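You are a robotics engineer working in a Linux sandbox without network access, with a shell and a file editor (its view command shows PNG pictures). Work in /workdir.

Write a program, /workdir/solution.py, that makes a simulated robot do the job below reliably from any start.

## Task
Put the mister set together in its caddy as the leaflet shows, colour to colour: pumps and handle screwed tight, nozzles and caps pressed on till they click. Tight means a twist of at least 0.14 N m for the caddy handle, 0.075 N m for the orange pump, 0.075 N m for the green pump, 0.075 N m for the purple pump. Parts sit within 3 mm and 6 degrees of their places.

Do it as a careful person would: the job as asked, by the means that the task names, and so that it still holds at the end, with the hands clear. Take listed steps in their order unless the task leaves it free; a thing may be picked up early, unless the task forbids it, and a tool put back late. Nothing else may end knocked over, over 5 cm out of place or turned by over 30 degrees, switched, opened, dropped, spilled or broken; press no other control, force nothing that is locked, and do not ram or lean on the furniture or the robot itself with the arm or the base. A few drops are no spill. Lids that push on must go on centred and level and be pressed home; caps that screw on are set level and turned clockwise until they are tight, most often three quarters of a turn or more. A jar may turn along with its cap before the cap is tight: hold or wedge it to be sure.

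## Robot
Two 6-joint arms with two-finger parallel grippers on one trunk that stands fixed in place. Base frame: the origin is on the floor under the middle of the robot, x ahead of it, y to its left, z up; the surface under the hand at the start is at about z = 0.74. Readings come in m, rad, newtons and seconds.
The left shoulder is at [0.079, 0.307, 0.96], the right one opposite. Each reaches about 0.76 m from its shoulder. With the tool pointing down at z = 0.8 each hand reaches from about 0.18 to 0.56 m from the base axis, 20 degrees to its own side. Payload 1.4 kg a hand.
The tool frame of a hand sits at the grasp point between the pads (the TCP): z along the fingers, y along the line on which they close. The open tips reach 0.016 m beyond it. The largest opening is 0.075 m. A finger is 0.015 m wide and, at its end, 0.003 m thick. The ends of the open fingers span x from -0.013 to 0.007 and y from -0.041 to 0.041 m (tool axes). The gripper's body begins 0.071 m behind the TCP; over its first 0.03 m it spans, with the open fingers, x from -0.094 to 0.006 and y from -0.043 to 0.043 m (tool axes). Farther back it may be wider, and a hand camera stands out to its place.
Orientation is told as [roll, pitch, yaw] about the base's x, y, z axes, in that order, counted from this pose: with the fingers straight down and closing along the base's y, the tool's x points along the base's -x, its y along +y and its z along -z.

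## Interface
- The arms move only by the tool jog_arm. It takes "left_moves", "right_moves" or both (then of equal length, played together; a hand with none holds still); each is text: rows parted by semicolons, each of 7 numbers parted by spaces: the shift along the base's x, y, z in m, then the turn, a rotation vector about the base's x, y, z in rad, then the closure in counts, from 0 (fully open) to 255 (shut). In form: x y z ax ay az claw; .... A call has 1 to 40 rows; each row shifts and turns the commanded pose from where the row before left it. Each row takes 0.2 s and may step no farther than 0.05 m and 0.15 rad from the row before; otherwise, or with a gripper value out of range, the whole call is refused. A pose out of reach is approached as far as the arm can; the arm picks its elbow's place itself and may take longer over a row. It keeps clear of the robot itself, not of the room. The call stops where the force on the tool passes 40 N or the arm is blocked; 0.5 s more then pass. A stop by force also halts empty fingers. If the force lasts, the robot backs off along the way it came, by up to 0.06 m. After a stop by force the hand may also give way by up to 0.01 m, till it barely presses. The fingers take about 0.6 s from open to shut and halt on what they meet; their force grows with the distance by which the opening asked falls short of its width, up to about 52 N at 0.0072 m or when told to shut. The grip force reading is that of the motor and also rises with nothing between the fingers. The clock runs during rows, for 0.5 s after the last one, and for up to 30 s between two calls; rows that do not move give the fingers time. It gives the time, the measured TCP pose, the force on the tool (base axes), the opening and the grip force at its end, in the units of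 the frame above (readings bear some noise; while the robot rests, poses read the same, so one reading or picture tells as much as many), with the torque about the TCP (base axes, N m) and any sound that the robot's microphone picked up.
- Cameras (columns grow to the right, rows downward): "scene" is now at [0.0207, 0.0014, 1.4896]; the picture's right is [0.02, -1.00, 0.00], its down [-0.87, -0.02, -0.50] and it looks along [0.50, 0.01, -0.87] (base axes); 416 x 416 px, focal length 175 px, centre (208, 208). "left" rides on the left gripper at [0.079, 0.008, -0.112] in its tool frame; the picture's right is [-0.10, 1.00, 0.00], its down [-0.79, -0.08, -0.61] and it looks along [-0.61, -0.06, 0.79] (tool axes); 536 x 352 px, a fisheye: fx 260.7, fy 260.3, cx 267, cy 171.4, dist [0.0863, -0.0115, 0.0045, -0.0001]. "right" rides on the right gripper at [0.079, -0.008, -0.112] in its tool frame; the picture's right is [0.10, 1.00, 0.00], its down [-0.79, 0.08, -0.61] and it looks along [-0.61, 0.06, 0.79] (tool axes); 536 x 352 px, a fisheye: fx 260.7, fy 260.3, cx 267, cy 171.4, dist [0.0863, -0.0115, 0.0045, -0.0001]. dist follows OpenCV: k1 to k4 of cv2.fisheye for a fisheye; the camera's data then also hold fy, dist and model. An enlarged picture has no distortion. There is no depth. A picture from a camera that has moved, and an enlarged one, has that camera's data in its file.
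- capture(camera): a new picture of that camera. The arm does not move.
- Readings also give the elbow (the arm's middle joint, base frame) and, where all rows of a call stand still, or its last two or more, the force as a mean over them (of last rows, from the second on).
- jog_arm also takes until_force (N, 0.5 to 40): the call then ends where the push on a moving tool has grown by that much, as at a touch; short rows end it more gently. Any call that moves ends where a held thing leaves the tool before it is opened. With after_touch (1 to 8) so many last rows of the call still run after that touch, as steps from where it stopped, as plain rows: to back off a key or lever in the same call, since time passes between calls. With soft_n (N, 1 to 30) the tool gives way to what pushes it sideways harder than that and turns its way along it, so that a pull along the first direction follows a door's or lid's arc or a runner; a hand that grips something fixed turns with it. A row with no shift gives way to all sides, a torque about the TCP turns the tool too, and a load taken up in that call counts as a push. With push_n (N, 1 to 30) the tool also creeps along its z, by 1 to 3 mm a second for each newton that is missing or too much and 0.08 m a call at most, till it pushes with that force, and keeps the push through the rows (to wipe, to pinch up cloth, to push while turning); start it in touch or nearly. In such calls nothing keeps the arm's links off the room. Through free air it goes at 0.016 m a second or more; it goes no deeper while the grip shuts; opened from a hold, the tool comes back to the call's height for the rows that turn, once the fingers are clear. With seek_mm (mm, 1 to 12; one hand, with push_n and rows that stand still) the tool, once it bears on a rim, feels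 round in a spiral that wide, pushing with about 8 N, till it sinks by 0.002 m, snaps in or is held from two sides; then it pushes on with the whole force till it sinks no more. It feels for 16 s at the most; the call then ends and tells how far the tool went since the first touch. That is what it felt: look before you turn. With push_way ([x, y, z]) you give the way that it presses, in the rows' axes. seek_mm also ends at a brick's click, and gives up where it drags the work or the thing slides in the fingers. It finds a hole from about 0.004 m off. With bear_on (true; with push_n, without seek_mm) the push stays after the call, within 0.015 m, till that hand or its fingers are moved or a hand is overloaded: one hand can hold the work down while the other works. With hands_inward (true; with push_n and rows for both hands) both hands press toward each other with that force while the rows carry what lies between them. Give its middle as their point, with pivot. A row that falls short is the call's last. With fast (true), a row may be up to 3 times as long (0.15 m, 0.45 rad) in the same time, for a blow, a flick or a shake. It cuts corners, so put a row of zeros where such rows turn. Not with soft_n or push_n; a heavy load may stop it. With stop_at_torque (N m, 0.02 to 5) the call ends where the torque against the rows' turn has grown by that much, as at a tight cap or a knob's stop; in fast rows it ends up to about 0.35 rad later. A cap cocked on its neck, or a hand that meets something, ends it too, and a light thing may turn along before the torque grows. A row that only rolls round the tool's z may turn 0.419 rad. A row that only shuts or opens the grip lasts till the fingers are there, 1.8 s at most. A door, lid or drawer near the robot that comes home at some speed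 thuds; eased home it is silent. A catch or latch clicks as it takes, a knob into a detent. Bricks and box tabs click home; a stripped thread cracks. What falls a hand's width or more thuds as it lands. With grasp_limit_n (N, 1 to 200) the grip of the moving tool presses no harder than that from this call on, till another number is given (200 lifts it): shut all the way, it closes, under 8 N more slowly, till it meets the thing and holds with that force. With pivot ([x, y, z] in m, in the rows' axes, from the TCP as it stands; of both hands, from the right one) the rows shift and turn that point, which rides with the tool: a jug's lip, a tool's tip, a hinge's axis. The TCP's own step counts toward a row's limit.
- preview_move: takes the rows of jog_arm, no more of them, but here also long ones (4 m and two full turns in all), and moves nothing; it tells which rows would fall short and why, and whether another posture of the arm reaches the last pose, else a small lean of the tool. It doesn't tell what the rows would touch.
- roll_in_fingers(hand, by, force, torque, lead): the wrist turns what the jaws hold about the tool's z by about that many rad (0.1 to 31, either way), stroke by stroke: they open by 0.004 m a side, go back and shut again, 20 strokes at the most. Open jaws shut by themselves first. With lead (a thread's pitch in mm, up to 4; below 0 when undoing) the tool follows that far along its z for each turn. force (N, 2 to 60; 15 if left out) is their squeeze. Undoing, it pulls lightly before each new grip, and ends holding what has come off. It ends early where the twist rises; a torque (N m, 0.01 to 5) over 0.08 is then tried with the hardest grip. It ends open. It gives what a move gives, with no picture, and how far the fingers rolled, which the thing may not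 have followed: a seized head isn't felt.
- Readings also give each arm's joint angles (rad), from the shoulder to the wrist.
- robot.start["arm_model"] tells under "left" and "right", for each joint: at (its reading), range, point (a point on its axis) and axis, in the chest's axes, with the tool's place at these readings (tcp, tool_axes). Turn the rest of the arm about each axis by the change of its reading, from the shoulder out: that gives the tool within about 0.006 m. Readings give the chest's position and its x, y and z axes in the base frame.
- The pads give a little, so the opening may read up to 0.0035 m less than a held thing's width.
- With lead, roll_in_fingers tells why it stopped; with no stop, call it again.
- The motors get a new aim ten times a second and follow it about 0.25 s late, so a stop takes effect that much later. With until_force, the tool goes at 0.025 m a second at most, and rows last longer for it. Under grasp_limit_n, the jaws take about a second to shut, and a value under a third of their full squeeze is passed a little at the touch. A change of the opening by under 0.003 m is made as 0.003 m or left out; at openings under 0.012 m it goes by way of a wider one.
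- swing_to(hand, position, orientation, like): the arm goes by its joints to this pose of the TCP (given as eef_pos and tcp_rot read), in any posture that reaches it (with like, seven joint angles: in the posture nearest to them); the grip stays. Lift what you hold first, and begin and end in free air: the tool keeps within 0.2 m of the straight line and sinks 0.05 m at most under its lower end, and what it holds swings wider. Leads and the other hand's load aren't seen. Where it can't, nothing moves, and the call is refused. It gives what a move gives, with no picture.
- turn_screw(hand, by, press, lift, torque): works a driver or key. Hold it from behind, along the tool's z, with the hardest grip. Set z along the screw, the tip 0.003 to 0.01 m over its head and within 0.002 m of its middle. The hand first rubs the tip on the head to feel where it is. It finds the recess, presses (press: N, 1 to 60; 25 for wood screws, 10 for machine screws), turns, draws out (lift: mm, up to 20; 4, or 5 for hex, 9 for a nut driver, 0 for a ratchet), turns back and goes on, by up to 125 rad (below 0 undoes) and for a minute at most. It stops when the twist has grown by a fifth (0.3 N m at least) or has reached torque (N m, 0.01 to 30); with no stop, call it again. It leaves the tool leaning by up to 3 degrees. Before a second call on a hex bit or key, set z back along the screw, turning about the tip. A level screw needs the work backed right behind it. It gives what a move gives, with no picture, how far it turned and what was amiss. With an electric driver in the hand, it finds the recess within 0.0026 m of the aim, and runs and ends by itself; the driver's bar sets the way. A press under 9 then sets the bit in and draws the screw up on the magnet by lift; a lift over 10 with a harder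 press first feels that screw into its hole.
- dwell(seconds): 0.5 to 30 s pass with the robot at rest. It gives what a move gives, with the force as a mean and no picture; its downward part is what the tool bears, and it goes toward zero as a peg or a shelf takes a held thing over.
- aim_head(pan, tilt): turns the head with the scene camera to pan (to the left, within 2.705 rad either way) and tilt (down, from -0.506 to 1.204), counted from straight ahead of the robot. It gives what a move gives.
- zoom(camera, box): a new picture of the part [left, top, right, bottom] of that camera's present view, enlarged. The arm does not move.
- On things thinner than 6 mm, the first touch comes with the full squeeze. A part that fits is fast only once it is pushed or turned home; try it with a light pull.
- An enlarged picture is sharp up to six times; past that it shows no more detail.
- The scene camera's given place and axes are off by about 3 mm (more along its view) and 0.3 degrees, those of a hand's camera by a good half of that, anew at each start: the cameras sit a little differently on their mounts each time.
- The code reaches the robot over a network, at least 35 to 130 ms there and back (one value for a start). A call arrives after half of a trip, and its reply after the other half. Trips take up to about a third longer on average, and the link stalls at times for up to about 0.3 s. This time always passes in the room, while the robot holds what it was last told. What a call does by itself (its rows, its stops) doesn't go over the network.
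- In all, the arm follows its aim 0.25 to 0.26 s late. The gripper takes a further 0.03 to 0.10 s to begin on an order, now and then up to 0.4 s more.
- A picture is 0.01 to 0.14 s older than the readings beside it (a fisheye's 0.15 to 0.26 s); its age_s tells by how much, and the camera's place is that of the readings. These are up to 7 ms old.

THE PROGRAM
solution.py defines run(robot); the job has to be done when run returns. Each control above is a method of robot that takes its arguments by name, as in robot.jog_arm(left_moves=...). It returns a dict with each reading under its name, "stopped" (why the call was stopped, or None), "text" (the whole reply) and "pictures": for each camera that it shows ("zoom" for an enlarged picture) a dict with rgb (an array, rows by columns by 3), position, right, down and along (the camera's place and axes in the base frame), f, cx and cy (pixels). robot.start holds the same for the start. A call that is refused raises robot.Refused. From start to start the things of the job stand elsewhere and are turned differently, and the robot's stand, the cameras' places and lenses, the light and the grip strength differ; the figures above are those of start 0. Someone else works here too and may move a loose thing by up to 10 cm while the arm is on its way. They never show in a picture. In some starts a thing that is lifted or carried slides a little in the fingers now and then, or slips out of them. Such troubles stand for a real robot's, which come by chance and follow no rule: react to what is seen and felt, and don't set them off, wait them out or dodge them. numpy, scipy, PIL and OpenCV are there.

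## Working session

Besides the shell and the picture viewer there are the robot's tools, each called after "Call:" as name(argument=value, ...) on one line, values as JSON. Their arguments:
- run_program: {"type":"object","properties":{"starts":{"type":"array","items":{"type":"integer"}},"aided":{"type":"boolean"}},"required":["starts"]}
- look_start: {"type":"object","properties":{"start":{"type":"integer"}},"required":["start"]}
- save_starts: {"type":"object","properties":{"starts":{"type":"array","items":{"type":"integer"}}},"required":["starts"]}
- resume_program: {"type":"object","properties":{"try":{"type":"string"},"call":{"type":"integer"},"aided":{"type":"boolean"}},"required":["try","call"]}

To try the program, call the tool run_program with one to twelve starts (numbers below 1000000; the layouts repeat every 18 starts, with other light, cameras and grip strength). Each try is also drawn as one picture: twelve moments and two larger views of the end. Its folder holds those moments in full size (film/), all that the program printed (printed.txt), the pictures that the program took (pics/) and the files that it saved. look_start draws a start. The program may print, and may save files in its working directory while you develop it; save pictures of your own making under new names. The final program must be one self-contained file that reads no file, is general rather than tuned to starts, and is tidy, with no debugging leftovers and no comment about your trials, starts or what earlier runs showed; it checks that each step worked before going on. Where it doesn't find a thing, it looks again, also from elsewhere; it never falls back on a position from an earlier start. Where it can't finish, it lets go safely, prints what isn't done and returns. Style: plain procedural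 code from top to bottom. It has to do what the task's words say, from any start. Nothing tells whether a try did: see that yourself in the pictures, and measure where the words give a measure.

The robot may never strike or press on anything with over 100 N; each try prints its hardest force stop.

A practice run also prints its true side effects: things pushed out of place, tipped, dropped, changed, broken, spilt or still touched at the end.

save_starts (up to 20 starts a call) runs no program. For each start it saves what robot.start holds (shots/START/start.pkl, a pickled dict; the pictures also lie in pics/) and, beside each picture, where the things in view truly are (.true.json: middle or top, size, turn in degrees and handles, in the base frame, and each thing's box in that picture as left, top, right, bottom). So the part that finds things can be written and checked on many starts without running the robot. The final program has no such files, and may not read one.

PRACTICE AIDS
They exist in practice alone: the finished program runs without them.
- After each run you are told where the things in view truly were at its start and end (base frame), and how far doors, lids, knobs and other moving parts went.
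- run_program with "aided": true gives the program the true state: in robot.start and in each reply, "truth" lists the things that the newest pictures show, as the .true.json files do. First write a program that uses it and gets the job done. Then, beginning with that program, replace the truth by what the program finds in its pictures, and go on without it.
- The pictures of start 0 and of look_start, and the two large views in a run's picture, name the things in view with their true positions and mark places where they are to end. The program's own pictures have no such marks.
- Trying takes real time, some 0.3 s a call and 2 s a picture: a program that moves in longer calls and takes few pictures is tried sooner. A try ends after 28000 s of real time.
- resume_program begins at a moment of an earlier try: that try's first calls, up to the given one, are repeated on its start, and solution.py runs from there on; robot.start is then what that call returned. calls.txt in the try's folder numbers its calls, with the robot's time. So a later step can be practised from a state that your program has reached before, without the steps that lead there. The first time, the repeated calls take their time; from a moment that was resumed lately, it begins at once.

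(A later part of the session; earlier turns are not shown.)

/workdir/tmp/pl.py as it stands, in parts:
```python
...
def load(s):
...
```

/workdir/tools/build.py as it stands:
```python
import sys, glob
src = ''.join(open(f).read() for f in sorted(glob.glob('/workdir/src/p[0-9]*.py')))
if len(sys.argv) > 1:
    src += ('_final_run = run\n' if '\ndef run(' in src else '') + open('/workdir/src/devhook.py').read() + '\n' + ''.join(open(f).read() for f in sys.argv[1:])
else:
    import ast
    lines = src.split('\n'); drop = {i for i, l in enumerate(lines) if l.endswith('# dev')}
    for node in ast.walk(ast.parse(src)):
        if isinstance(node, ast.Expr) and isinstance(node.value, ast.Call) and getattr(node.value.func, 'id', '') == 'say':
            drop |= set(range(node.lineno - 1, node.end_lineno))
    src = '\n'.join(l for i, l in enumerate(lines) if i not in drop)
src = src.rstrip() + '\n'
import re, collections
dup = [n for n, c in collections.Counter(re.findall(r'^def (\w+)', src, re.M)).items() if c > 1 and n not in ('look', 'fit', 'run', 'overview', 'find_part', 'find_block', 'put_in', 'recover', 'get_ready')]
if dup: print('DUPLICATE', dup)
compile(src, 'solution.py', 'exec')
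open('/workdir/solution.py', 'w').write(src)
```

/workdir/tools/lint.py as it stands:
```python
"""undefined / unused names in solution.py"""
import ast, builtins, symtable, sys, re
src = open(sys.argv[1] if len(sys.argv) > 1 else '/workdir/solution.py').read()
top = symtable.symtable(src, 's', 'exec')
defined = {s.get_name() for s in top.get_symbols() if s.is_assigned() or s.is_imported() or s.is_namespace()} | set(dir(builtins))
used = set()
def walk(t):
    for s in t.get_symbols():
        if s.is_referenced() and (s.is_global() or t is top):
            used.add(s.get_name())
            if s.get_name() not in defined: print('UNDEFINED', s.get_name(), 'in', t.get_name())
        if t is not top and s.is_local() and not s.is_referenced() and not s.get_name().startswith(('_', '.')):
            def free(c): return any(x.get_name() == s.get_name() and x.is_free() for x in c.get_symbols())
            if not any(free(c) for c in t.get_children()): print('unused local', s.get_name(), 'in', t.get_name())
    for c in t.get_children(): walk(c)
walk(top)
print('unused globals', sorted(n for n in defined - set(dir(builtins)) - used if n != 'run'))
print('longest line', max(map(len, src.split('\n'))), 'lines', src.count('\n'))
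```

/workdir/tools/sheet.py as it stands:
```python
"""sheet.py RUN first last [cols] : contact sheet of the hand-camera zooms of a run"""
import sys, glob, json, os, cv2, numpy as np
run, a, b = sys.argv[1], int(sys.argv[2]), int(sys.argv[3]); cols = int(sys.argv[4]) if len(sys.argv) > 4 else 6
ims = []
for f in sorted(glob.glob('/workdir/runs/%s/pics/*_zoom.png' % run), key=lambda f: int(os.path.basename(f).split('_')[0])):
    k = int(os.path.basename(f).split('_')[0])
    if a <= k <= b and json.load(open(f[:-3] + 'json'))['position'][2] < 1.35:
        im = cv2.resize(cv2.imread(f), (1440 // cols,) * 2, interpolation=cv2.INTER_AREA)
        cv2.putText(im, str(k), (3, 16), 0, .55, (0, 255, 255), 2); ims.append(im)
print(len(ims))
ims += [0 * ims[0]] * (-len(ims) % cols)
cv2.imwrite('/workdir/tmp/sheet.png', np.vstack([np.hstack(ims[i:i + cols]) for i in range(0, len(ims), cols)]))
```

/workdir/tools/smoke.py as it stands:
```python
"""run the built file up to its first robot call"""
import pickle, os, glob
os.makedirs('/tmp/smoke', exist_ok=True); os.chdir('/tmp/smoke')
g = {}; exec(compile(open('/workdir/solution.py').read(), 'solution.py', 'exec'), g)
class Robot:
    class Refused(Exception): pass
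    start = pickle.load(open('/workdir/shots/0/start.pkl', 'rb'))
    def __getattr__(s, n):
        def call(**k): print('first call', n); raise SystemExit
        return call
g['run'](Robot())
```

```bash
cd /workdir && python3 tools/build.py && python3 tools/lint.py | grep -v "unused local"; OMP_NUM_THREADS=1 python3 tools/smoke.py | tail -2; diff src_bak_073/solution_073.py solution.py; rm -rf src_bak_079; cp -r src src_bak_079; cp solution.py src_bak_079/solution_079.py; df -h /workdir | tail -1
```

```text
unused globals []
longest line 140 lines 2606
first call jog_arm
2090a2091,2092
>         if is_caught(hand, name):
>             return np.zeros(3)
2228a2231,2239
> def is_caught(hand, name):
>     """Whether a held part may hold on to its seat. A nozzle or cap that has come near enough to touch is lifted to see."""
>     arm, kind = arms[hand], things[name]['kind']
>     if arm['touch'] is None and kind in PUSH_GRIPS and over_seat(name, 8 * MM) < FITS[kind]['mouth'] + 2 * MM:
>         arm['touch'] = tool_now(hand)
>         comes_free(hand, name)
>     return arm['touch'] is not None
> 
> 
2517c2528
<     elif name and arm['touch'] is not None:
---
>     elif name and is_caught(hand, name):
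/dev/vda        252G   36G   46G  45% /
```

Call:
run_program(starts=[292,293,294,295,296,297,298,299,300,301,302,303])

```text
start 292: the program ran to its end; ended at 2004 s after 1158 calls; force stops 0; side effects: none; picture: runs/079_start292/film.png
truly, at the start (base frame, m): bamboo caddy middle [0.526, -0.06, 0.76], turned -67.0 degrees; orange bottle middle [0.601, 0.308, 0.782], turned 155.0 degrees; green bottle middle [0.419, 0.15, 0.782], turned 103.0 degrees; purple bottle middle [0.604, 0.089, 0.782], turned 152.0 degrees; refill funnel middle [0.57, -0.323, 0.813], turned -165.0 degrees; caddy handle middle [0.459, 0.253, 0.812], turned -148.0 degrees; orange pump middle [0.43, -0.285, 0.753], turned 147.0 degrees; orange nozzle middle [0.369, -0.436, 0.747], turned 69.0 degrees; orange cap middle [0.346, 0.129, 0.754], turned -169.0 degrees; green pump middle [0.352, -0.174, 0.753], turned 15.0 degrees; green nozzle middle [0.518, -0.445, 0.747], turned -46.0 degrees; green cap middle [0.528, 0.276, 0.754], turned 6.0 degrees; purple pump middle [0.363, -0.342, 0.753], turned 161.0 degrees; purple nozzle middle [0.405, -0.3, 0.747], turned -111.0 degrees; purple cap middle [0.485, 0.161, 0.754], turned -92.0 degrees; pump holder middle [0.563, -0.298, 0.775], turned -75.0 degrees
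truly, at the end (base frame, m): bamboo caddy middle [0.526, -0.059, 0.76], turned -66.0 degrees; orange bottle middle [0.473, -0.039, 0.791], turned -88.0 degrees; green bottle middle [0.545, -0.007, 0.791], turned -172.0 degrees; purple bottle middle [0.577, -0.078, 0.791], turned -18.0 degrees; refill funnel middle [0.507, -0.11, 0.77], turned -143.0 degrees; caddy handle middle [0.526, -0.059, 0.841], turned 170.0 degrees; orange pump middle [0.473, -0.039, 0.81], turned 9.0 degrees; orange nozzle middle [0.474, -0.039, 0.852], turned 131.0 degrees; orange cap middle [0.474, -0.039, 0.852], turned 168.0 degrees; green pump middle [0.545, -0.007, 0.81], turned -118.0 degrees; green nozzle middle [0.545, -0.007, 0.852], turned -3.0 degrees; green cap middle [0.545, -0.007, 0.852], turned 47.0 degrees; purple pump middle [0.577, -0.078, 0.81], turned 14.0 degrees; purple nozzle middle [0.577, -0.078, 0.852], turned -86.0 degrees; purple cap middle [0.577, -0.078, 0.852], turned -116.0 degrees; pink mailer right front ear middle [0.369, 0.635, 0.741], turned to -0.0 degrees (shut 90.0, open 0.0)
truly, parts that move: pink mailer right front ear turns from 90 (shut) to 0 (open) degrees: -0 at the start, -0 to -0 on the way, -0 at the end
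Trouble: no clear way for the left arm
The mister set is together.

start 293: the program ran to its end; ended at 1896 s after 1070 calls; force stops 0; side effects: none; picture: runs/079_start293/film.png
truly, at the start (base frame, m): bamboo caddy middle [0.507, -0.102, 0.76], turned 144.0 degrees; orange bottle middle [0.423, 0.172, 0.782], turned -7.0 degrees; green bottle middle [0.463, 0.058, 0.782], turned -101.0 degrees; purple bottle middle [0.525, 0.073, 0.782], turned 77.0 degrees; refill funnel middle [0.571, -0.382, 0.813], turned 164.0 degrees; caddy handle middle [0.511, 0.208, 0.812], turned 151.0 degrees; orange pump middle [0.698, -0.148, 0.753], turned -151.0 degrees; orange nozzle middle [0.422, -0.26, 0.747], turned 125.0 degrees; orange cap middle [0.723, 0.221, 0.754], turned -88.0 degrees; green pump middle [0.371, -0.27, 0.753], turned -162.0 degrees; green nozzle middle [0.719, -0.462, 0.747], turned 96.0 degrees; purple pump middle [0.365, -0.323, 0.753], turned 138.0 degrees; purple nozzle middle [0.716, -0.245, 0.747], turned -81.0 degrees; purple cap middle [0.617, 0.196, 0.754], turned -140.0 degrees; pump holder middle [0.579, -0.357, 0.775], turned -106.0 degrees; soap box middle [0.515, 0.385, 0.748], turned -84.0 degrees
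truly, at the end (base frame, m): bamboo caddy middle [0.508, -0.101, 0.76], turned 144.0 degrees; orange bottle middle [0.562, -0.092, 0.791], turned 124.0 degrees; green bottle middle [0.516, -0.155, 0.791], turned 39.0 degrees; purple bottle middle [0.452, -0.11, 0.791], turned -139.0 degrees; refill funnel middle [0.5, -0.047, 0.77], turned -152.0 degrees; caddy handle middle [0.508, -0.101, 0.841], turned 121.0 degrees; orange pump middle [0.562, -0.092, 0.81], turned 36.0 degrees; orange nozzle middle [0.562, -0.092, 0.853], turned 136.0 degrees; orange cap middle [0.562, -0.092, 0.852], turned -112.0 degrees; green pump middle [0.516, -0.155, 0.81], turned 5.0 degrees; green nozzle middle [0.516, -0.155, 0.852], turned 98.0 degrees; green cap middle [0.516, -0.155, 0.852], turned 140.0 degrees; purple pump middle [0.452, -0.11, 0.81], turned 11.0 degrees; purple nozzle middle [0.452, -0.11, 0.852], turned -40.0 degrees; purple cap middle [0.452, -0.11, 0.852], turned -122.0 degrees; pink mailer right front ear middle [0.419, 0.585, 0.741], turned to -0.0 degrees (shut 90.0, open 0.0)
truly, parts that move: pink mailer right front ear turns from 90 (shut) to 0 (open) degrees: -0 at the start, -0 to -0 on the way, -0 at the end
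The mister set is together.

start 294: the program ran to its end; ended at 1991 s after 1147 calls; force stops 0; side effects: none; picture: runs/079_start294/film.png
truly, at the start (base frame, m): bamboo caddy middle [0.497, -0.07, 0.76], turned -87.0 degrees; orange bottle middle [0.638, 0.021, 0.782], turned -166.0 degrees; green bottle middle [0.535, 0.078, 0.782], turned 159.0 degrees; purple bottle middle [0.65, 0.264, 0.782], turned -139.0 degrees; refill funnel middle [0.603, -0.309, 0.813], turned 176.0 degrees; caddy handle middle [0.561, 0.307, 0.812], turned 169.0 degrees; orange pump middle [0.451, -0.255, 0.753], turned 67.0 degrees; orange nozzle middle [0.38, -0.33, 0.747], turned 32.0 degrees; orange cap middle [0.358, 0.2, 0.754], turned 65.0 degrees; green pump middle [0.484, -0.407, 0.753], turned 20.0 degrees; green nozzle middle [0.37, -0.075, 0.747], turned -168.0 degrees; green cap middle [0.377, 0.131, 0.754], turned -118.0 degrees; purple pump middle [0.401, -0.203, 0.753], turned -47.0 degrees; purple nozzle middle [0.465, -0.437, 0.747], turned -18.0 degrees; purple cap middle [0.377, 0.072, 0.754], turned -50.0 degrees; soap box middle [0.465, 0.435, 0.748], turned -84.0 degrees
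truly, at the end (base frame, m): bamboo caddy middle [0.497, -0.068, 0.76], turned -86.0 degrees; orange bottle middle [0.455, -0.031, 0.791], turned 125.0 degrees; green bottle middle [0.533, -0.026, 0.791], turned 83.0 degrees; purple bottle middle [0.539, -0.103, 0.791], turned -61.0 degrees; refill funnel middle [0.461, -0.11, 0.77], turned -158.0 degrees; caddy handle middle [0.497, -0.068, 0.841], turned 136.0 degrees; orange pump middle [0.455, -0.031, 0.81], turned 155.0 degrees; orange nozzle middle [0.455, -0.031, 0.852], turned 66.0 degrees; orange cap middle [0.455, -0.031, 0.852], turned 45.0 degrees; green pump middle [0.533, -0.026, 0.81], turned 143.0 degrees; green nozzle middle [0.533, -0.026, 0.852], turned -177.0 degrees; green cap middle [0.533, -0.026, 0.852], turned -133.0 degrees; purple pump middle [0.539, -0.103, 0.81], turned 12.0 degrees; purple cap middle [0.539, -0.103, 0.852], turned -76.0 degrees; pink mailer right front ear middle [0.369, 0.635, 0.741], turned to -0.0 degrees (shut 90.0, open 0.0); pink mailer front wall middle [0.368, 0.755, 0.741], turned to 0.0 degrees (shut 90.0, open 0.0)
truly, parts that move: pink mailer right front ear turns from 90 (shut) to 0 (open) degrees: -0 at the start, -0 to -0 on the way, -0 at the end; pink mailer front wall turns from 90 (shut) to 0 (open) degrees: 0 at the start, 0 to 0 on the way, 0 at the end
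Trouble: the right arm stopped: stopped in row 5 (right hand): the held thing left the tool; the commanded pose is now the measured one
The mister set is together.

start 295: the program ran to its end; ended at 2032 s after 1097 calls; force stops 0; side effects: none; picture: runs/079_start295/film.png
truly, at the start (base frame, m): bamboo caddy middle [0.538, 0.056, 0.76], turned 10.0 degrees; orange bottle middle [0.369, 0.199, 0.782], turned 41.0 degrees; green bottle middle [0.357, 0.322, 0.782], turned -158.0 degrees; purple bottle middle [0.565, 0.208, 0.782], turned -130.0 degrees; refill funnel middle [0.551, -0.204, 0.813], turned 180.0 degrees; caddy handle middle [0.575, 0.426, 0.812], turned 175.0 degrees; orange pump middle [0.644, -0.141, 0.753], turned -58.0 degrees; orange cap middle [0.475, 0.487, 0.754], turned -143.0 degrees; green pump middle [0.44, -0.242, 0.752], turned -39.0 degrees; green nozzle middle [0.461, -0.159, 0.747], turned -68.0 degrees; green cap middle [0.383, 0.043, 0.754], turned -8.0 degrees; purple pump middle [0.383, -0.224, 0.753], turned 89.0 degrees; purple nozzle middle [0.38, -0.096, 0.747], turned 100.0 degrees; purple cap middle [0.553, 0.369, 0.754], turned -132.0 degrees; soap box middle [0.465, 0.585, 0.748], turned -84.0 degrees; pump holder middle [0.551, -0.178, 0.775], turned -90.0 degrees
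truly, at the end (base frame, m): bamboo caddy middle [0.539, 0.059, 0.76], turned 11.0 degrees; orange bottle middle [0.508, 0.014, 0.791], turned 41.0 degrees; green bottle middle [0.493, 0.09, 0.791], turned -27.0 degrees; purple bottle middle [0.569, 0.106, 0.791], turned 12.0 degrees; refill funnel middle [0.585, 0.028, 0.77], turned -160.0 degrees; caddy handle middle [0.539, 0.059, 0.841], turned 151.0 degrees; orange pump middle [0.508, 0.014, 0.81], turned -109.0 degrees; orange cap middle [0.508, 0.014, 0.852], turned 157.0 degrees; green pump middle [0.493, 0.09, 0.81], turned -41.0 degrees; green nozzle middle [0.493, 0.09, 0.852], turned -44.0 degrees; green cap middle [0.493, 0.09, 0.852], turned 4.0 degrees; purple pump middle [0.569, 0.106, 0.81], turned 12.0 degrees; purple nozzle middle [0.569, 0.106, 0.852], turned 131.0 degrees; purple cap middle [0.569, 0.106, 0.852], turned 168.0 degrees
The mister set is together.

start 296: the program ran to its end; ended at 1863 s after 1084 calls; force stops 0; side effects: none; picture: runs/079_start296/film.png
truly, at the start (base frame, m): bamboo caddy middle [0.525, 0.025, 0.76], turned -90.0 degrees; orange bottle middle [0.492, 0.398, 0.782], turned -18.0 degrees; green bottle middle [0.497, 0.251, 0.782], turned 122.0 degrees; purple bottle middle [0.385, 0.134, 0.782], turned 77.0 degrees; refill funnel middle [0.645, -0.251, 0.813], turned -172.0 degrees; caddy handle middle [0.431, 0.342, 0.812], turned -158.0 degrees; orange pump middle [0.442, -0.11, 0.753], turned -124.0 degrees; orange nozzle middle [0.402, -0.004, 0.747], turned -23.0 degrees; orange cap middle [0.368, 0.25, 0.754], turned -169.0 degrees; green pump middle [0.648, -0.014, 0.753], turned -147.0 degrees; green nozzle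 middle [0.406, -0.124, 0.747], turned 127.0 degrees; green cap middle [0.456, 0.174, 0.754], turned 70.0 degrees; purple pump middle [0.577, -0.133, 0.753], turned 77.0 degrees; purple nozzle middle [0.366, 0.021, 0.747], turned -107.0 degrees; purple cap middle [0.377, 0.321, 0.754], turned -8.0 degrees; pump holder middle [0.641, -0.225, 0.775], turned -82.0 degrees
truly, at the end (base frame, m): bamboo caddy middle [0.526, 0.027, 0.76], turned -89.0 degrees; orange bottle middle [0.485, 0.065, 0.791], turned -4.0 degrees; green bottle middle [0.563, 0.067, 0.791], turned -105.0 degrees; purple bottle middle [0.566, -0.011, 0.791], turned -1.0 degrees; refill funnel middle [0.488, -0.012, 0.77], turned -142.0 degrees; caddy handle middle [0.526, 0.027, 0.841], turned 168.0 degrees; orange pump middle [0.485, 0.065, 0.81], turned -127.0 degrees; orange nozzle middle [0.485, 0.065, 0.852], turned -8.0 degrees; orange cap middle [0.485, 0.065, 0.852], turned 175.0 degrees; green pump middle [0.563, 0.067, 0.81], turned -67.0 degrees; green nozzle middle [0.563, 0.067, 0.853], turned 153.0 degrees; green cap middle [0.563, 0.067, 0.852], turned 72.0 degrees; purple pump middle [0.566, -0.011, 0.81], turned 122.0 degrees; purple nozzle middle [0.566, -0.011, 0.852], turned -94.0 degrees; purple cap middle [0.566, -0.011, 0.852], turned -66.0 degrees; pink mailer right front ear middle [0.369, 0.735, 0.741], turned to -0.0 degrees (shut 90.0, open 0.0)
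truly, parts that move: pink mailer right front ear turns from 90 (shut) to 0 (open) degrees: -0 at the start, -0 to -0 on the way, -0 at the end
The mister set is together.

start 297: the program ran to its end; ended at 1960 s after 1105 calls; force stops 0; side effects: none; picture: runs/079_start297/film.png
truly, at the start (base frame, m): bamboo caddy middle [0.478, 0.082, 0.76], turned -100.0 degrees; orange bottle middle [0.442, 0.268, 0.782], turned 140.0 degrees; green bottle middle [0.307, 0.146, 0.782], turned -69.0 degrees; purple bottle middle [0.291, 0.266, 0.782], turned 150.0 degrees; refill funnel middle [0.459, -0.25, 0.813], turned 173.0 degrees; caddy handle middle [0.256, 0.407, 0.812], turned -143.0 degrees; orange pump middle [0.265, -0.321, 0.753], turned -112.0 degrees; orange nozzle middle [0.267, -0.151, 0.747], turned -79.0 degrees; orange cap middle [0.646, 0.238, 0.754], turned -176.0 degrees; green pump middle [0.421, -0.342, 0.753], turned 107.0 degrees; green nozzle middle [0.356, -0.226, 0.747], turned 130.0 degrees; green cap middle [0.358, -0.1, 0.754], turned -3.0 degrees; purple pump middle [0.338, -0.236, 0.753], turned -81.0 degrees; purple nozzle middle [0.3, -0.072, 0.747], turned -33.0 degrees; purple cap middle [0.334, 0.384, 0.754], turned 39.0 degrees; soap box middle [0.365, 0.535, 0.748], turned -84.0 degrees
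truly, at the end (base frame, m): bamboo caddy middle [0.48, 0.085, 0.76], turned -97.0 degrees; orange bottle middle [0.445, 0.129, 0.791], turned 56.0 degrees; green bottle middle [0.523, 0.12, 0.791], turned 95.0 degrees; purple bottle middle [0.514, 0.042, 0.791], turned -146.0 degrees; refill funnel middle [0.437, 0.05, 0.77], turned -147.0 degrees; caddy handle middle [0.48, 0.085, 0.841], turned -166.0 degrees; orange pump middle [0.445, 0.129, 0.81], turned 172.0 degrees; orange nozzle middle [0.445, 0.129, 0.852], turned -25.0 degrees; orange cap middle [0.445, 0.129, 0.852], turned 171.0 degrees; green pump middle [0.523, 0.12, 0.81], turned 14.0 degrees; green nozzle middle [0.523, 0.12, 0.852], turned 168.0 degrees; green cap middle [0.523, 0.12, 0.852], turned 27.0 degrees; purple pump middle [0.514, 0.042, 0.81], turned 6.0 degrees; purple nozzle middle [0.514, 0.042, 0.853], turned 4.0 degrees; purple cap middle [0.514, 0.042, 0.852], turned -49.0 degrees; pink mailer right front ear middle [0.269, 0.735, 0.741], turned to -0.0 degrees (shut 90.0, open 0.0)
truly, parts that move: pink mailer right front ear turns from 90 (shut) to 0 (open) degrees: -0 at the start, -0 to -0 on the way, -0 at the end
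Trouble: the green cap has not gone home
The mister set is together.

start 298: the program ran to its end; ended at 1931 s after 1086 calls; force stops 0; side effects: none; picture: runs/079_start298/film.png
truly, at the start (base frame, m): bamboo caddy middle [0.365, 0.089, 0.76], turned -10.0 degrees; orange bottle middle [0.363, 0.342, 0.782], turned 91.0 degrees; green bottle middle [0.617, 0.443, 0.782], turned 103.0 degrees; purple bottle middle [0.47, 0.243, 0.782], turned 89.0 degrees; refill funnel middle [0.54, -0.201, 0.813], turned -164.0 degrees; caddy handle middle [0.445, 0.435, 0.812], turned -143.0 degrees; orange pump middle [0.585, 0.154, 0.753], turned -46.0 degrees; orange nozzle middle [0.366, -0.101, 0.747], turned 45.0 degrees; orange cap middle [0.375, 0.229, 0.754], turned -110.0 degrees; green pump middle [0.609, -0.165, 0.753], turned -94.0 degrees; green nozzle middle [0.417, -0.212, 0.747], turned -128.0 degrees; green cap middle [0.584, 0.08, 0.754], turned 42.0 degrees; purple pump middle [0.576, -0.084, 0.752], turned 38.0 degrees; purple nozzle middle [0.289, -0.281, 0.747], turned 38.0 degrees; purple cap middle [0.57, 0.287, 0.754], turned 40.0 degrees; soap box middle [0.415, 0.585, 0.748], turned -84.0 degrees
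truly, at the end (base frame, m): bamboo caddy middle [0.365, 0.088, 0.76], turned -10.0 degrees; orange bottle middle [0.319, 0.056, 0.791], turned -158.0 degrees; green bottle middle [0.333, 0.133, 0.791], turned -155.0 degrees; purple bottle middle [0.409, 0.12, 0.791], turned -126.0 degrees; refill funnel middle [0.397, 0.043, 0.77], turned -136.0 degrees; caddy handle middle [0.365, 0.088, 0.841], turned 160.0 degrees; orange pump middle [0.319, 0.056, 0.81], turned 53.0 degrees; orange nozzle middle [0.319, 0.056, 0.852], turned 65.0 degrees; orange cap middle [0.319, 0.056, 0.852], turned -137.0 degrees; green pump middle [0.333, 0.133, 0.81], turned 2.0 degrees; green nozzle middle [0.333, 0.133, 0.852], turned -84.0 degrees; green cap middle [0.333, 0.133, 0.852], turned 58.0 degrees; purple pump middle [0.409, 0.12, 0.81], turned 59.0 degrees; purple nozzle middle [0.409, 0.12, 0.852], turned 28.0 degrees; purple cap middle [0.409, 0.12, 0.852], turned 13.0 degrees; soap box middle [0.415, 0.585, 0.748], turned -84.0 degrees
The mister set is together.

start 299: the program ran to its end; ended at 1991 s after 1124 calls; force stops 0; side effects: none; picture: runs/079_start299/film.png
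truly, at the start (base frame, m): bamboo caddy middle [0.463, 0.229, 0.76], turned 88.0 degrees; orange bottle middle [0.339, 0.263, 0.782], turned -127.0 degrees; green bottle middle [0.39, 0.458, 0.782], turned 126.0 degrees; purple bottle middle [0.364, 0.359, 0.782], turned 6.0 degrees; refill funnel middle [0.555, -0.146, 0.813], turned -180.0 degrees; caddy handle middle [0.535, 0.482, 0.812], turned -143.0 degrees; orange pump middle [0.496, -0.246, 0.753], turned 147.0 degrees; orange nozzle middle [0.365, 0.007, 0.747], turned -144.0 degrees; orange cap middle [0.641, 0.3, 0.754], turned -46.0 degrees; green pump middle [0.464, -0.038, 0.753], turned -69.0 degrees; green nozzle middle [0.49, 0.059, 0.747], turned 58.0 degrees; green cap middle [0.623, 0.129, 0.754], turned 58.0 degrees; purple pump middle [0.622, -0.005, 0.753], turned 82.0 degrees; purple nozzle middle [0.373, 0.122, 0.747], turned 118.0 degrees; purple cap middle [0.49, 0.354, 0.754], turned -109.0 degrees; pump holder middle [0.555, -0.12, 0.775], turned -90.0 degrees
truly, at the end (base frame, m): bamboo caddy middle [0.462, 0.23, 0.76], turned 87.0 degrees; orange bottle middle [0.499, 0.19, 0.791], turned 167.0 degrees; green bottle middle [0.421, 0.193, 0.791], turned -117.0 degrees; purple bottle middle [0.425, 0.271, 0.791], turned 153.0 degrees; refill funnel middle [0.504, 0.267, 0.77], turned -114.0 degrees; caddy handle middle [0.462, 0.23, 0.841], turned -174.0 degrees; orange pump middle [0.499, 0.19, 0.81], turned 155.0 degrees; orange nozzle middle [0.499, 0.19, 0.853], turned -110.0 degrees; orange cap middle [0.499, 0.19, 0.852], turned -60.0 degrees; green pump middle [0.421, 0.193, 0.81], turned 41.0 degrees; green nozzle middle [0.421, 0.193, 0.852], turned 52.0 degrees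; green cap middle [0.421, 0.193, 0.852], turned 38.0 degrees; purple pump middle [0.425, 0.271, 0.81], turned -63.0 degrees; purple nozzle middle [0.425, 0.271, 0.852], turned 127.0 degrees; purple cap middle [0.425, 0.271, 0.852], turned -120.0 degrees
The mister set is together.

start 300: the program ran to its end; ended at 1941 s after 1157 calls; force stops 0; side effects: none; picture: runs/079_start300/film.png
truly, at the start (base frame, m): bamboo caddy middle [0.465, 0.11, 0.76], turned -88.0 degrees; orange bottle middle [0.406, 0.298, 0.782], turned 81.0 degrees; green bottle middle [0.473, 0.259, 0.782], turned 139.0 degrees; purple bottle middle [0.508, 0.351, 0.782], turned -157.0 degrees; refill funnel middle [0.563, -0.258, 0.813], turned -177.0 degrees; caddy handle middle [0.575, 0.304, 0.812], turned -144.0 degrees; orange pump middle [0.447, -0.166, 0.755], turned 12.0 degrees; orange nozzle middle [0.391, -0.112, 0.747], turned -34.0 degrees; orange cap middle [0.342, 0.267, 0.754], turned 69.0 degrees; green pump middle [0.448, -0.343, 0.753], turned -1.0 degrees; green nozzle middle [0.439, -0.144, 0.747], turned -125.0 degrees; green cap middle [0.494, -0.037, 0.754], turned -56.0 degrees; purple pump middle [0.603, -0.182, 0.761], turned -109.0 degrees; purple nozzle middle [0.658, -0.039, 0.747], turned -18.0 degrees; purple cap middle [0.624, 0.126, 0.754], turned 110.0 degrees; soap box middle [0.465, 0.535, 0.748], turned -84.0 degrees
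truly, at the end (base frame, m): bamboo caddy middle [0.465, 0.11, 0.76], turned -88.0 degrees; orange bottle middle [0.424, 0.148, 0.791], turned 66.0 degrees; green bottle middle [0.502, 0.152, 0.791], turned -101.0 degrees; purple bottle middle [0.505, 0.074, 0.791], turned 129.0 degrees; refill funnel middle [0.428, 0.07, 0.77], turned -136.0 degrees; caddy handle middle [0.465, 0.11, 0.841], turned -165.0 degrees; orange pump middle [0.424, 0.148, 0.81], turned -137.0 degrees; orange nozzle middle [0.424, 0.148, 0.852], turned -7.0 degrees; orange cap middle [0.424, 0.148, 0.852], turned 48.0 degrees; green pump middle [0.502, 0.152, 0.81], turned 6.0 degrees; green nozzle middle [0.502, 0.152, 0.852], turned -91.0 degrees; green cap middle [0.502, 0.152, 0.852], turned -37.0 degrees; purple pump middle [0.505, 0.074, 0.81], turned -143.0 degrees; purple nozzle middle [0.505, 0.074, 0.853], turned 8.0 degrees; purple cap middle [0.505, 0.074, 0.852], turned 130.0 degrees; pink mailer right front ear middle [0.369, 0.735, 0.741], turned to -0.0 degrees (shut 90.0, open 0.0)
truly, parts that move: pink mailer right front ear turns from 90 (shut) to 0 (open) degrees: -0 at the start, -0 to -0 on the way, -0 at the end
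Trouble: the right arm stopped: stopped in row 11 (right hand): the held thing left the tool; the commanded pose is now the measured one
The mister set is together.

start 301: the program ran to its end; ended at 1923 s after 1091 calls; force stops 0; side effects: none; picture: runs/079_start301/film.png
truly, at the start (base frame, m): bamboo caddy middle [0.421, 0.117, 0.76], turned -164.0 degrees; orange bottle middle [0.454, 0.347, 0.782], turned -114.0 degrees; green bottle middle [0.531, 0.493, 0.782], turned -153.0 degrees; purple bottle middle [0.433, 0.456, 0.782], turned 15.0 degrees; refill funnel middle [0.543, -0.146, 0.813], turned 166.0 degrees; caddy handle middle [0.354, 0.487, 0.812], turned 162.0 degrees; orange pump middle [0.603, -0.214, 0.753], turned 173.0 degrees; orange nozzle middle [0.414, -0.232, 0.747], turned 110.0 degrees; orange cap middle [0.357, 0.248, 0.754], turned 165.0 degrees; green pump middle [0.383, -0.205, 0.753], turned 143.0 degrees; green nozzle middle [0.53, -0.289, 0.747], turned 9.0 degrees; green cap middle [0.376, 0.337, 0.754], turned 10.0 degrees; purple pump middle [0.441, -0.157, 0.752], turned -154.0 degrees; purple nozzle middle [0.448, -0.075, 0.747], turned 82.0 degrees; purple cap middle [0.534, 0.295, 0.754], turned 44.0 degrees; soap box middle [0.415, 0.635, 0.748], turned -84.0 degrees
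truly, at the end (base frame, m): bamboo caddy middle [0.421, 0.118, 0.76], turned -164.0 degrees; orange bottle middle [0.448, 0.166, 0.791], turned 158.0 degrees; green bottle middle [0.469, 0.091, 0.791], turned 102.0 degrees; purple bottle middle [0.394, 0.07, 0.791], turned 114.0 degrees; refill funnel middle [0.373, 0.144, 0.77], turned -165.0 degrees; caddy handle middle [0.421, 0.118, 0.841], turned 104.0 degrees; orange pump middle [0.448, 0.166, 0.81], turned 148.0 degrees; orange nozzle middle [0.448, 0.166, 0.852], turned 156.0 degrees; orange cap middle [0.448, 0.166, 0.852], turned 151.0 degrees; green pump middle [0.469, 0.091, 0.81], turned -56.0 degrees; green cap middle [0.469, 0.091, 0.852], turned -34.0 degrees; purple pump middle [0.394, 0.07, 0.81], turned -145.0 degrees; purple nozzle middle [0.394, 0.07, 0.852], turned 98.0 degrees; purple cap middle [0.394, 0.07, 0.852], turned 6.0 degrees
The mister set is together.

start 302: the program ran to its end; ended at 1829 s after 1091 calls; force stops 0; side effects: none; picture: runs/079_start302/film.png
truly, at the start (base frame, m): bamboo caddy middle [0.47, 0.062, 0.76], turned -8.0 degrees; orange bottle middle [0.507, 0.195, 0.782], turned 8.0 degrees; green bottle middle [0.607, 0.23, 0.782], turned -35.0 degrees; purple bottle middle [0.453, 0.295, 0.782], turned -145.0 degrees; refill funnel middle [0.494, -0.305, 0.813], turned 176.0 degrees; caddy handle middle [0.535, 0.284, 0.812], turned 147.0 degrees; orange pump middle [0.341, -0.349, 0.753], turned 86.0 degrees; orange nozzle middle [0.608, -0.405, 0.747], turned -70.0 degrees; orange cap middle [0.295, 0.184, 0.754], turned -178.0 degrees; green pump middle [0.397, -0.218, 0.753], turned -72.0 degrees; green nozzle middle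 [0.286, -0.04, 0.747], turned 75.0 degrees; green cap middle [0.343, 0.091, 0.754], turned 108.0 degrees; purple pump middle [0.538, -0.173, 0.753], turned -122.0 degrees; purple nozzle middle [0.402, -0.442, 0.747], turned 94.0 degrees; purple cap middle [0.553, 0.342, 0.754], turned -136.0 degrees; soap box middle [0.415, 0.485, 0.748], turned -84.0 degrees
truly, at the end (base frame, m): bamboo caddy middle [0.471, 0.063, 0.76], turned -6.0 degrees; orange bottle middle [0.427, 0.03, 0.791], turned 139.0 degrees; green bottle middle [0.436, 0.107, 0.791], turned 75.0 degrees; purple bottle middle [0.515, 0.098, 0.791], turned -10.0 degrees; refill funnel middle [0.505, 0.021, 0.77], turned -145.0 degrees; caddy handle middle [0.471, 0.063, 0.841], turned 120.0 degrees; orange pump middle [0.427, 0.03, 0.81], turned 24.0 degrees; orange nozzle middle [0.427, 0.03, 0.853], turned -41.0 degrees; orange cap middle [0.427, 0.03, 0.852], turned -167.0 degrees; green pump middle [0.436, 0.107, 0.81], turned 26.0 degrees; green nozzle middle [0.436, 0.107, 0.852], turned 111.0 degrees; green cap middle [0.436, 0.107, 0.852], turned 131.0 degrees; purple pump middle [0.515, 0.098, 0.81], turned 51.0 degrees; purple nozzle middle [0.515, 0.098, 0.852], turned 158.0 degrees; purple cap middle [0.515, 0.098, 0.852], turned -89.0 degrees; pink mailer right front ear middle [0.319, 0.685, 0.741], turned to -0.0 degrees (shut 90.0, open 0.0)
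truly, parts that move: pink mailer right front ear turns from 90 (shut) to 0 (open) degrees: -0 at the start, -0 to -0 on the way, -0 at the end
The mister set is together.

start 303: the program ran to its end; ended at 2089 s after 1156 calls; force stops 0; side effects: none; picture: runs/079_start303/film.png
truly, at the start (base frame, m): bamboo caddy middle [0.543, -0.009, 0.76], turned 15.0 degrees; orange bottle middle [0.341, 0.37, 0.782], turned -180.0 degrees; green bottle middle [0.621, 0.269, 0.782], turned -129.0 degrees; purple bottle middle [0.343, 0.266, 0.782], turned 3.0 degrees; refill funnel middle [0.482, -0.311, 0.813], turned 174.0 degrees; caddy handle middle [0.426, 0.344, 0.812], turned 177.0 degrees; orange nozzle middle [0.638, -0.179, 0.747], turned -40.0 degrees; orange cap middle [0.289, -0.071, 0.754], turned -70.0 degrees; green pump middle [0.333, -0.171, 0.753], turned 27.0 degrees; green nozzle middle [0.312, -0.132, 0.747], turned 4.0 degrees; green cap middle [0.339, -0.051, 0.754], turned -155.0 degrees; purple pump middle [0.562, -0.153, 0.753], turned 30.0 degrees; purple nozzle middle [0.329, -0.364, 0.747], turned -33.0 degrees; purple cap middle [0.415, 0.061, 0.754], turned 56.0 degrees; pump holder middle [0.485, -0.285, 0.775], turned -96.0 degrees; soap box middle [0.415, 0.485, 0.748], turned -84.0 degrees
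truly, at the end (base frame, m): bamboo caddy middle [0.545, -0.009, 0.76], turned 16.0 degrees; orange bottle middle [0.518, -0.058, 0.791], turned -114.0 degrees; green bottle middle [0.497, 0.018, 0.791], turned 2.0 degrees; purple bottle middle [0.571, 0.039, 0.791], turned -42.0 degrees; refill funnel middle [0.594, -0.035, 0.77], turned -152.0 degrees; caddy handle middle [0.545, -0.009, 0.841], turned 122.0 degrees; orange nozzle middle [0.518, -0.058, 0.852], turned 11.0 degrees; orange cap middle [0.518, -0.058, 0.852], turned -95.0 degrees; green pump middle [0.497, 0.018, 0.81], turned -69.0 degrees; green nozzle middle [0.497, 0.018, 0.852], turned 32.0 degrees; green cap middle [0.497, 0.018, 0.852], turned -138.0 degrees; purple pump middle [0.571, 0.039, 0.81], turned 8.0 degrees; purple nozzle middle [0.571, 0.039, 0.852], turned 68.0 degrees; purple cap middle [0.571, 0.039, 0.852], turned 67.0 degrees; pink mailer right front ear middle [0.319, 0.685, 0.741], turned to -0.0 degrees (shut 90.0, open 0.0)
truly, parts that move: pink mailer right front ear turns from 90 (shut) to 0 (open) degrees: -0 at the start, -0 to -0 on the way, -0 at the end
The mister set is together.
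```

```bash
cd /workdir && cmp solution.py src_bak_079/solution_079.py && cmp solution.py runs/079_start292/solution.py && echo "solution = run 079"
cat > tmp/last.py <<'EOF'
import glob, json, os, cv2, numpy as np
targets = {294: (0.539, -0.103), 295: (0.508, 0.014), 301: (0.469, 0.091), 303: (0.518, -0.058), 297: (0.523, 0.12)}
rows = []
for s, xy in targets.items():
    p = np.array([*xy, 0.85]); hits = []
    for f in sorted(glob.glob('/workdir/runs/079_start%d/pics/*_zoom.png' % s), key=lambda f: int(os.path.basename(f).split('_')[0])):
        j = json.load(open(f[:-3] + 'json')); d = p - j['position']
        if j['position'][2] < 1.35 and np.linalg.norm(d) < 0.3 and np.linalg.norm(np.cross(d, j['along'])) < 0.028 and j['f'] * 0.03 / np.linalg.norm(d) > 0.2 * 2 * j['cx']:
            hits.append(f)
    print(s, [os.path.basename(f).split('_')[0] for f in hits])
    ims = []
    for f in hits[-8:]:
        im = cv2.resize(cv2.imread(f), (220, 220), interpolation=cv2.INTER_AREA)
        cv2.putText(im, '%d %s' % (s, os.path.basename(f).split('_')[0]), (3, 16), 0, .5, (0, 255, 255), 2); ims.append(im)
    rows.append(np.hstack(ims + [np.zeros((220, 220, 3), np.uint8)] * (8 - len(ims))))
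cv2.imwrite('/workdir/tmp/sheet.png', np.vstack(rows))
EOF
python3 tmp/last.py
```

```text
solution = run 079
294 ['314', '322', '338', '354', '370', '386', '402', '418', '421', '485', '501', '516', '532', '548', '563', '579', '766', '770', '772', '778', '782', '922', '1003']
295 ['496', '511', '527', '543', '559', '574', '824']
301 ['304', '321', '337', '353', '369', '385', '401', '417', '420', '774', '778', '943', '947']
303 ['137', '140', '154', '505', '520', '536', '552', '567', '583', '598']
297 ['188', '296', '312', '328', '345', '361', '377', '393', '720', '730', '734', '807', '829', '866', '870', '872', '876', '966', '989']
```

View /workdir/tmp/sheet.png

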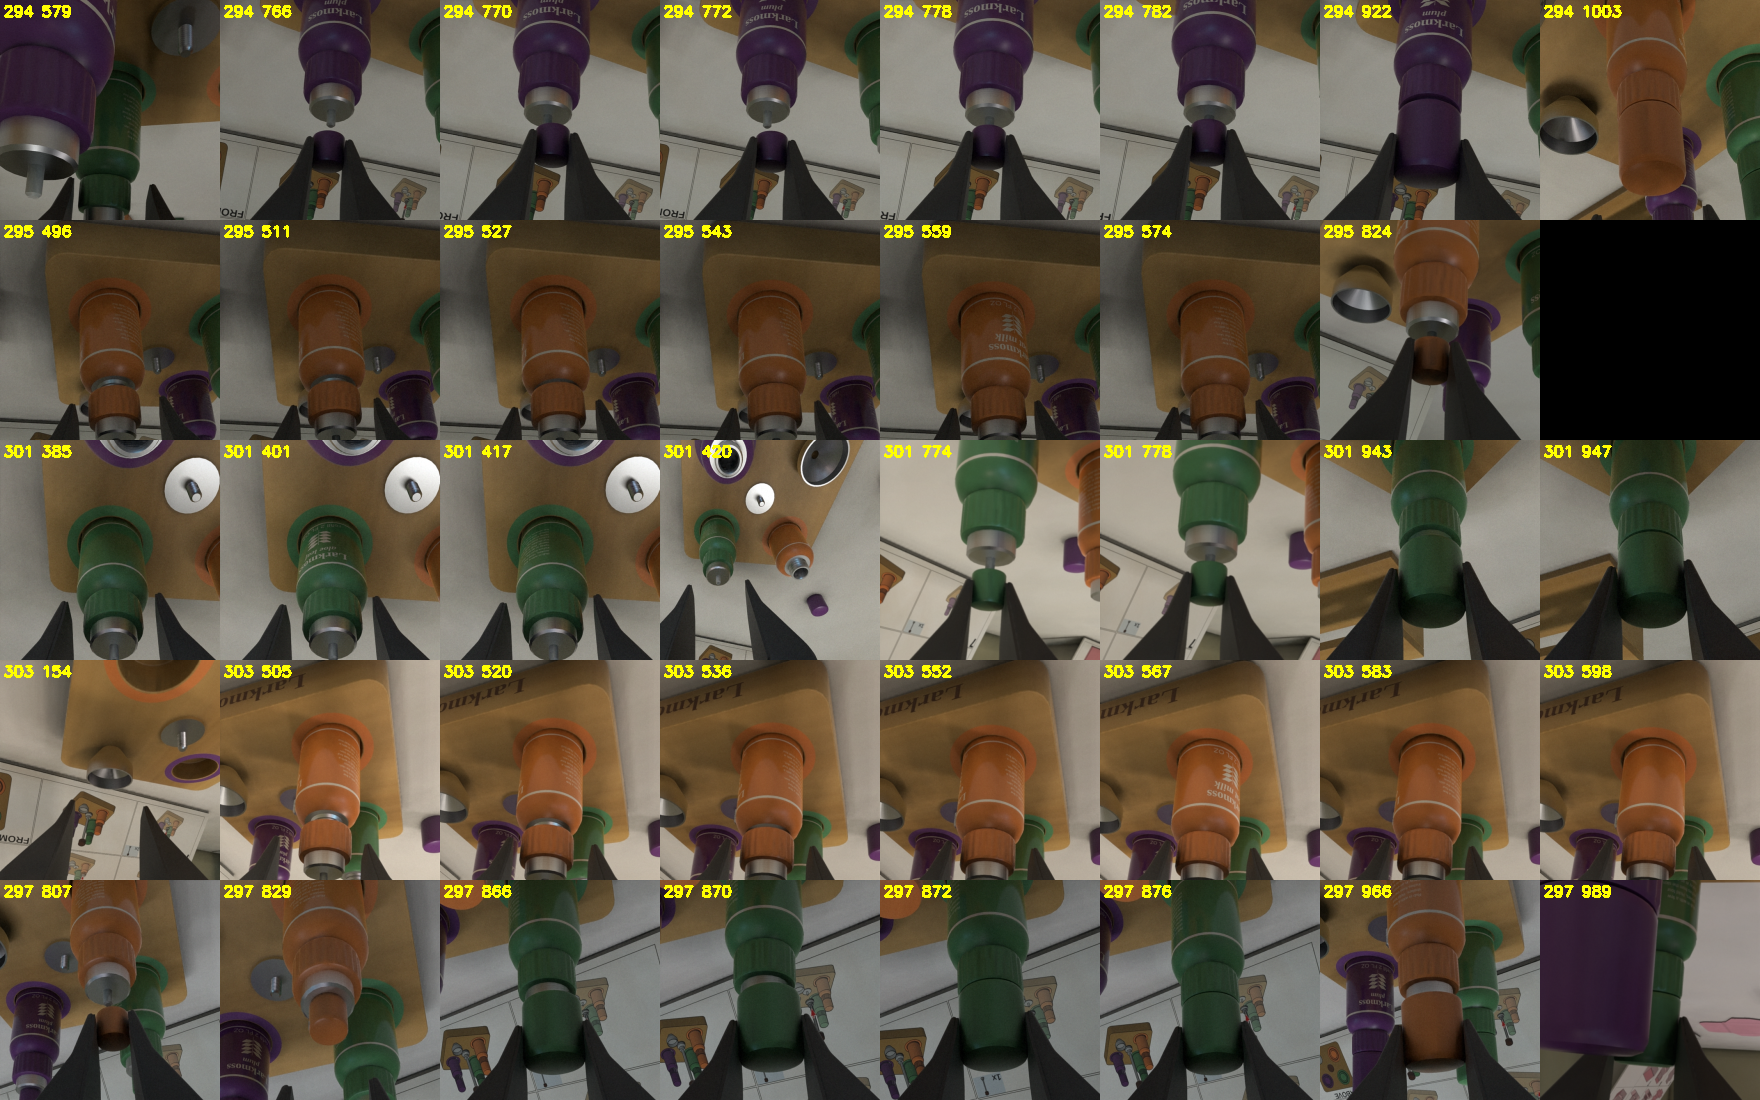

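```bash
cd /workdir && cat > tmp/last.py <<'EOF'
import glob, json, os, cv2, numpy as np
targets = {294: (0.539, -0.103, 783), 295: (0.508, 0.014, 825), 301: (0.469, 0.091, 779)}
rows = []
for s, (x, y, k0) in targets.items():
    p = np.array([x, y, 0.85]); hits = []
    for f in sorted(glob.glob('/workdir/runs/079_start%d/pics/*_zoom.png' % s), key=lambda f: int(os.path.basename(f).split('_')[0])):
        j = json.load(open(f[:-3] + 'json')); d = p - j['position']
        if int(os.path.basename(f).split('_')[0]) >= k0 and j['position'][2] < 1.35 and np.linalg.norm(d) < 0.3 and np.linalg.norm(np.cross(d, j['along'])) < 0.05 and j['f'] * 0.03 / np.linalg.norm(d) > 0.18 * 2 * j['cx']:
            hits.append(f)
    print(s, [os.path.basename(f).split('_')[0] for f in hits])
    ims = []
    for f in hits[:14]:
        im = cv2.resize(cv2.imread(f), (220, 220), interpolation=cv2.INTER_AREA)
        cv2.putText(im, '%d %s' % (s, os.path.basename(f).split('_')[0]), (3, 16), 0, .5, (0, 255, 255), 2); ims.append(im)
    ims += [np.zeros((220, 220, 3), np.uint8)] * (14 - len(ims))
    rows += [np.hstack(ims[:7])] + [np.hstack(ims[7:])] * (len(hits) > 7)
cv2.imwrite('/workdir/tmp/sheet.png', np.vstack(rows))
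EOF
python3 tmp/last.py; grep -n -i "open(\|pickle\|imwrite\|truth\|say(\|# dev\|TODO\|run 0\|start [0-9]" solution.py | head; sed -n 1,22p solution.py
```

```text
294 ['791', '916', '922', '933', '990', '994', '1003']
295 ['952']
301 ['786', '875', '938', '943', '947', '955']
"""Put the mister set together in its caddy, in the order of the leaflet.

Lengths are in metres and poses are 4 x 4 matrices. A part's pose has its origin at the part's foot and its z along
the part's axis. "Motor" angles are those that the robot reads; "link" angles include the calibrated errors.
"""
import itertools

import cv2
import numpy as np
from scipy.optimize import least_squares
from scipy.spatial.transform import Rotation

HANDS = ('left', 'right')
COLOURS = ('orange', 'green', 'purple')
MM = 0.001
UP = np.array([0.0, 0.0, 1.0])
FINGERS_DOWN = np.diag([-1.0, 1.0, -1.0, 1.0])

world = {}   # the robot, its last reading, the table and its map
arms = {}    # for each hand: kinematics, calibration, command, grip and load
things = {}  # for each name: kind, colour, pose and state
```

View /workdir/tmp/sheet.png

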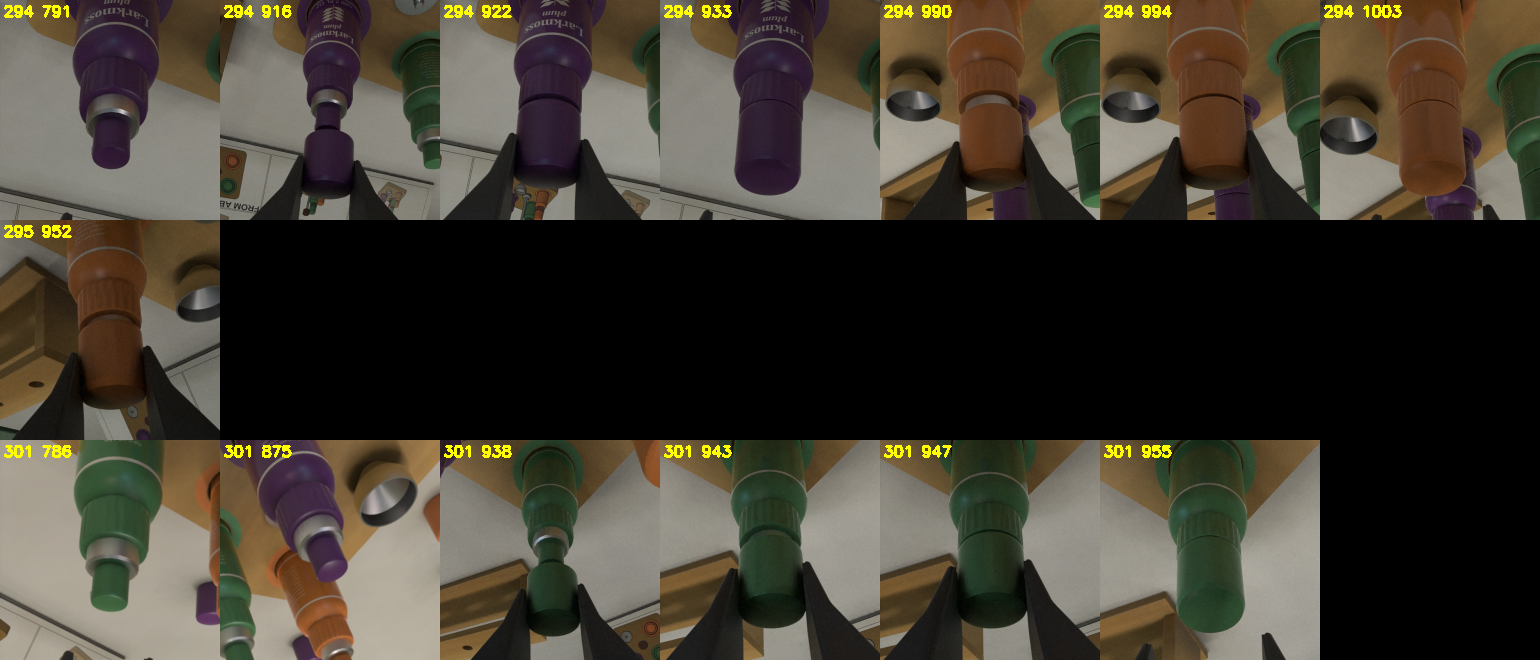

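```bash
cd /workdir && python3 tools/sheet.py 079_start295 825 846 6 && cp tmp/sheet.png tmp/a.png && python3 tools/sheet.py 079_start295 938 968 6 && python3 -c "
import cv2, numpy as np
cv2.imwrite('tmp/sheet.png', np.vstack([cv2.imread('tmp/a.png'), cv2.imread('tmp/sheet.png')]))"; grep -v " s jog_arm$\| s zoom$" runs/079_start294/calls.txt | head -20; echo; grep -v " s jog_arm$\| s zoom$" runs/079_start300/calls.txt | head -20
```

```text
3
7
981 1689.4 s swing_to
1131 1967.5 s swing_to
1139 1978.2 s swing_to

581 1032.8 s swing_to
1141 1919.2 s swing_to
1149 1929.6 s swing_to
```

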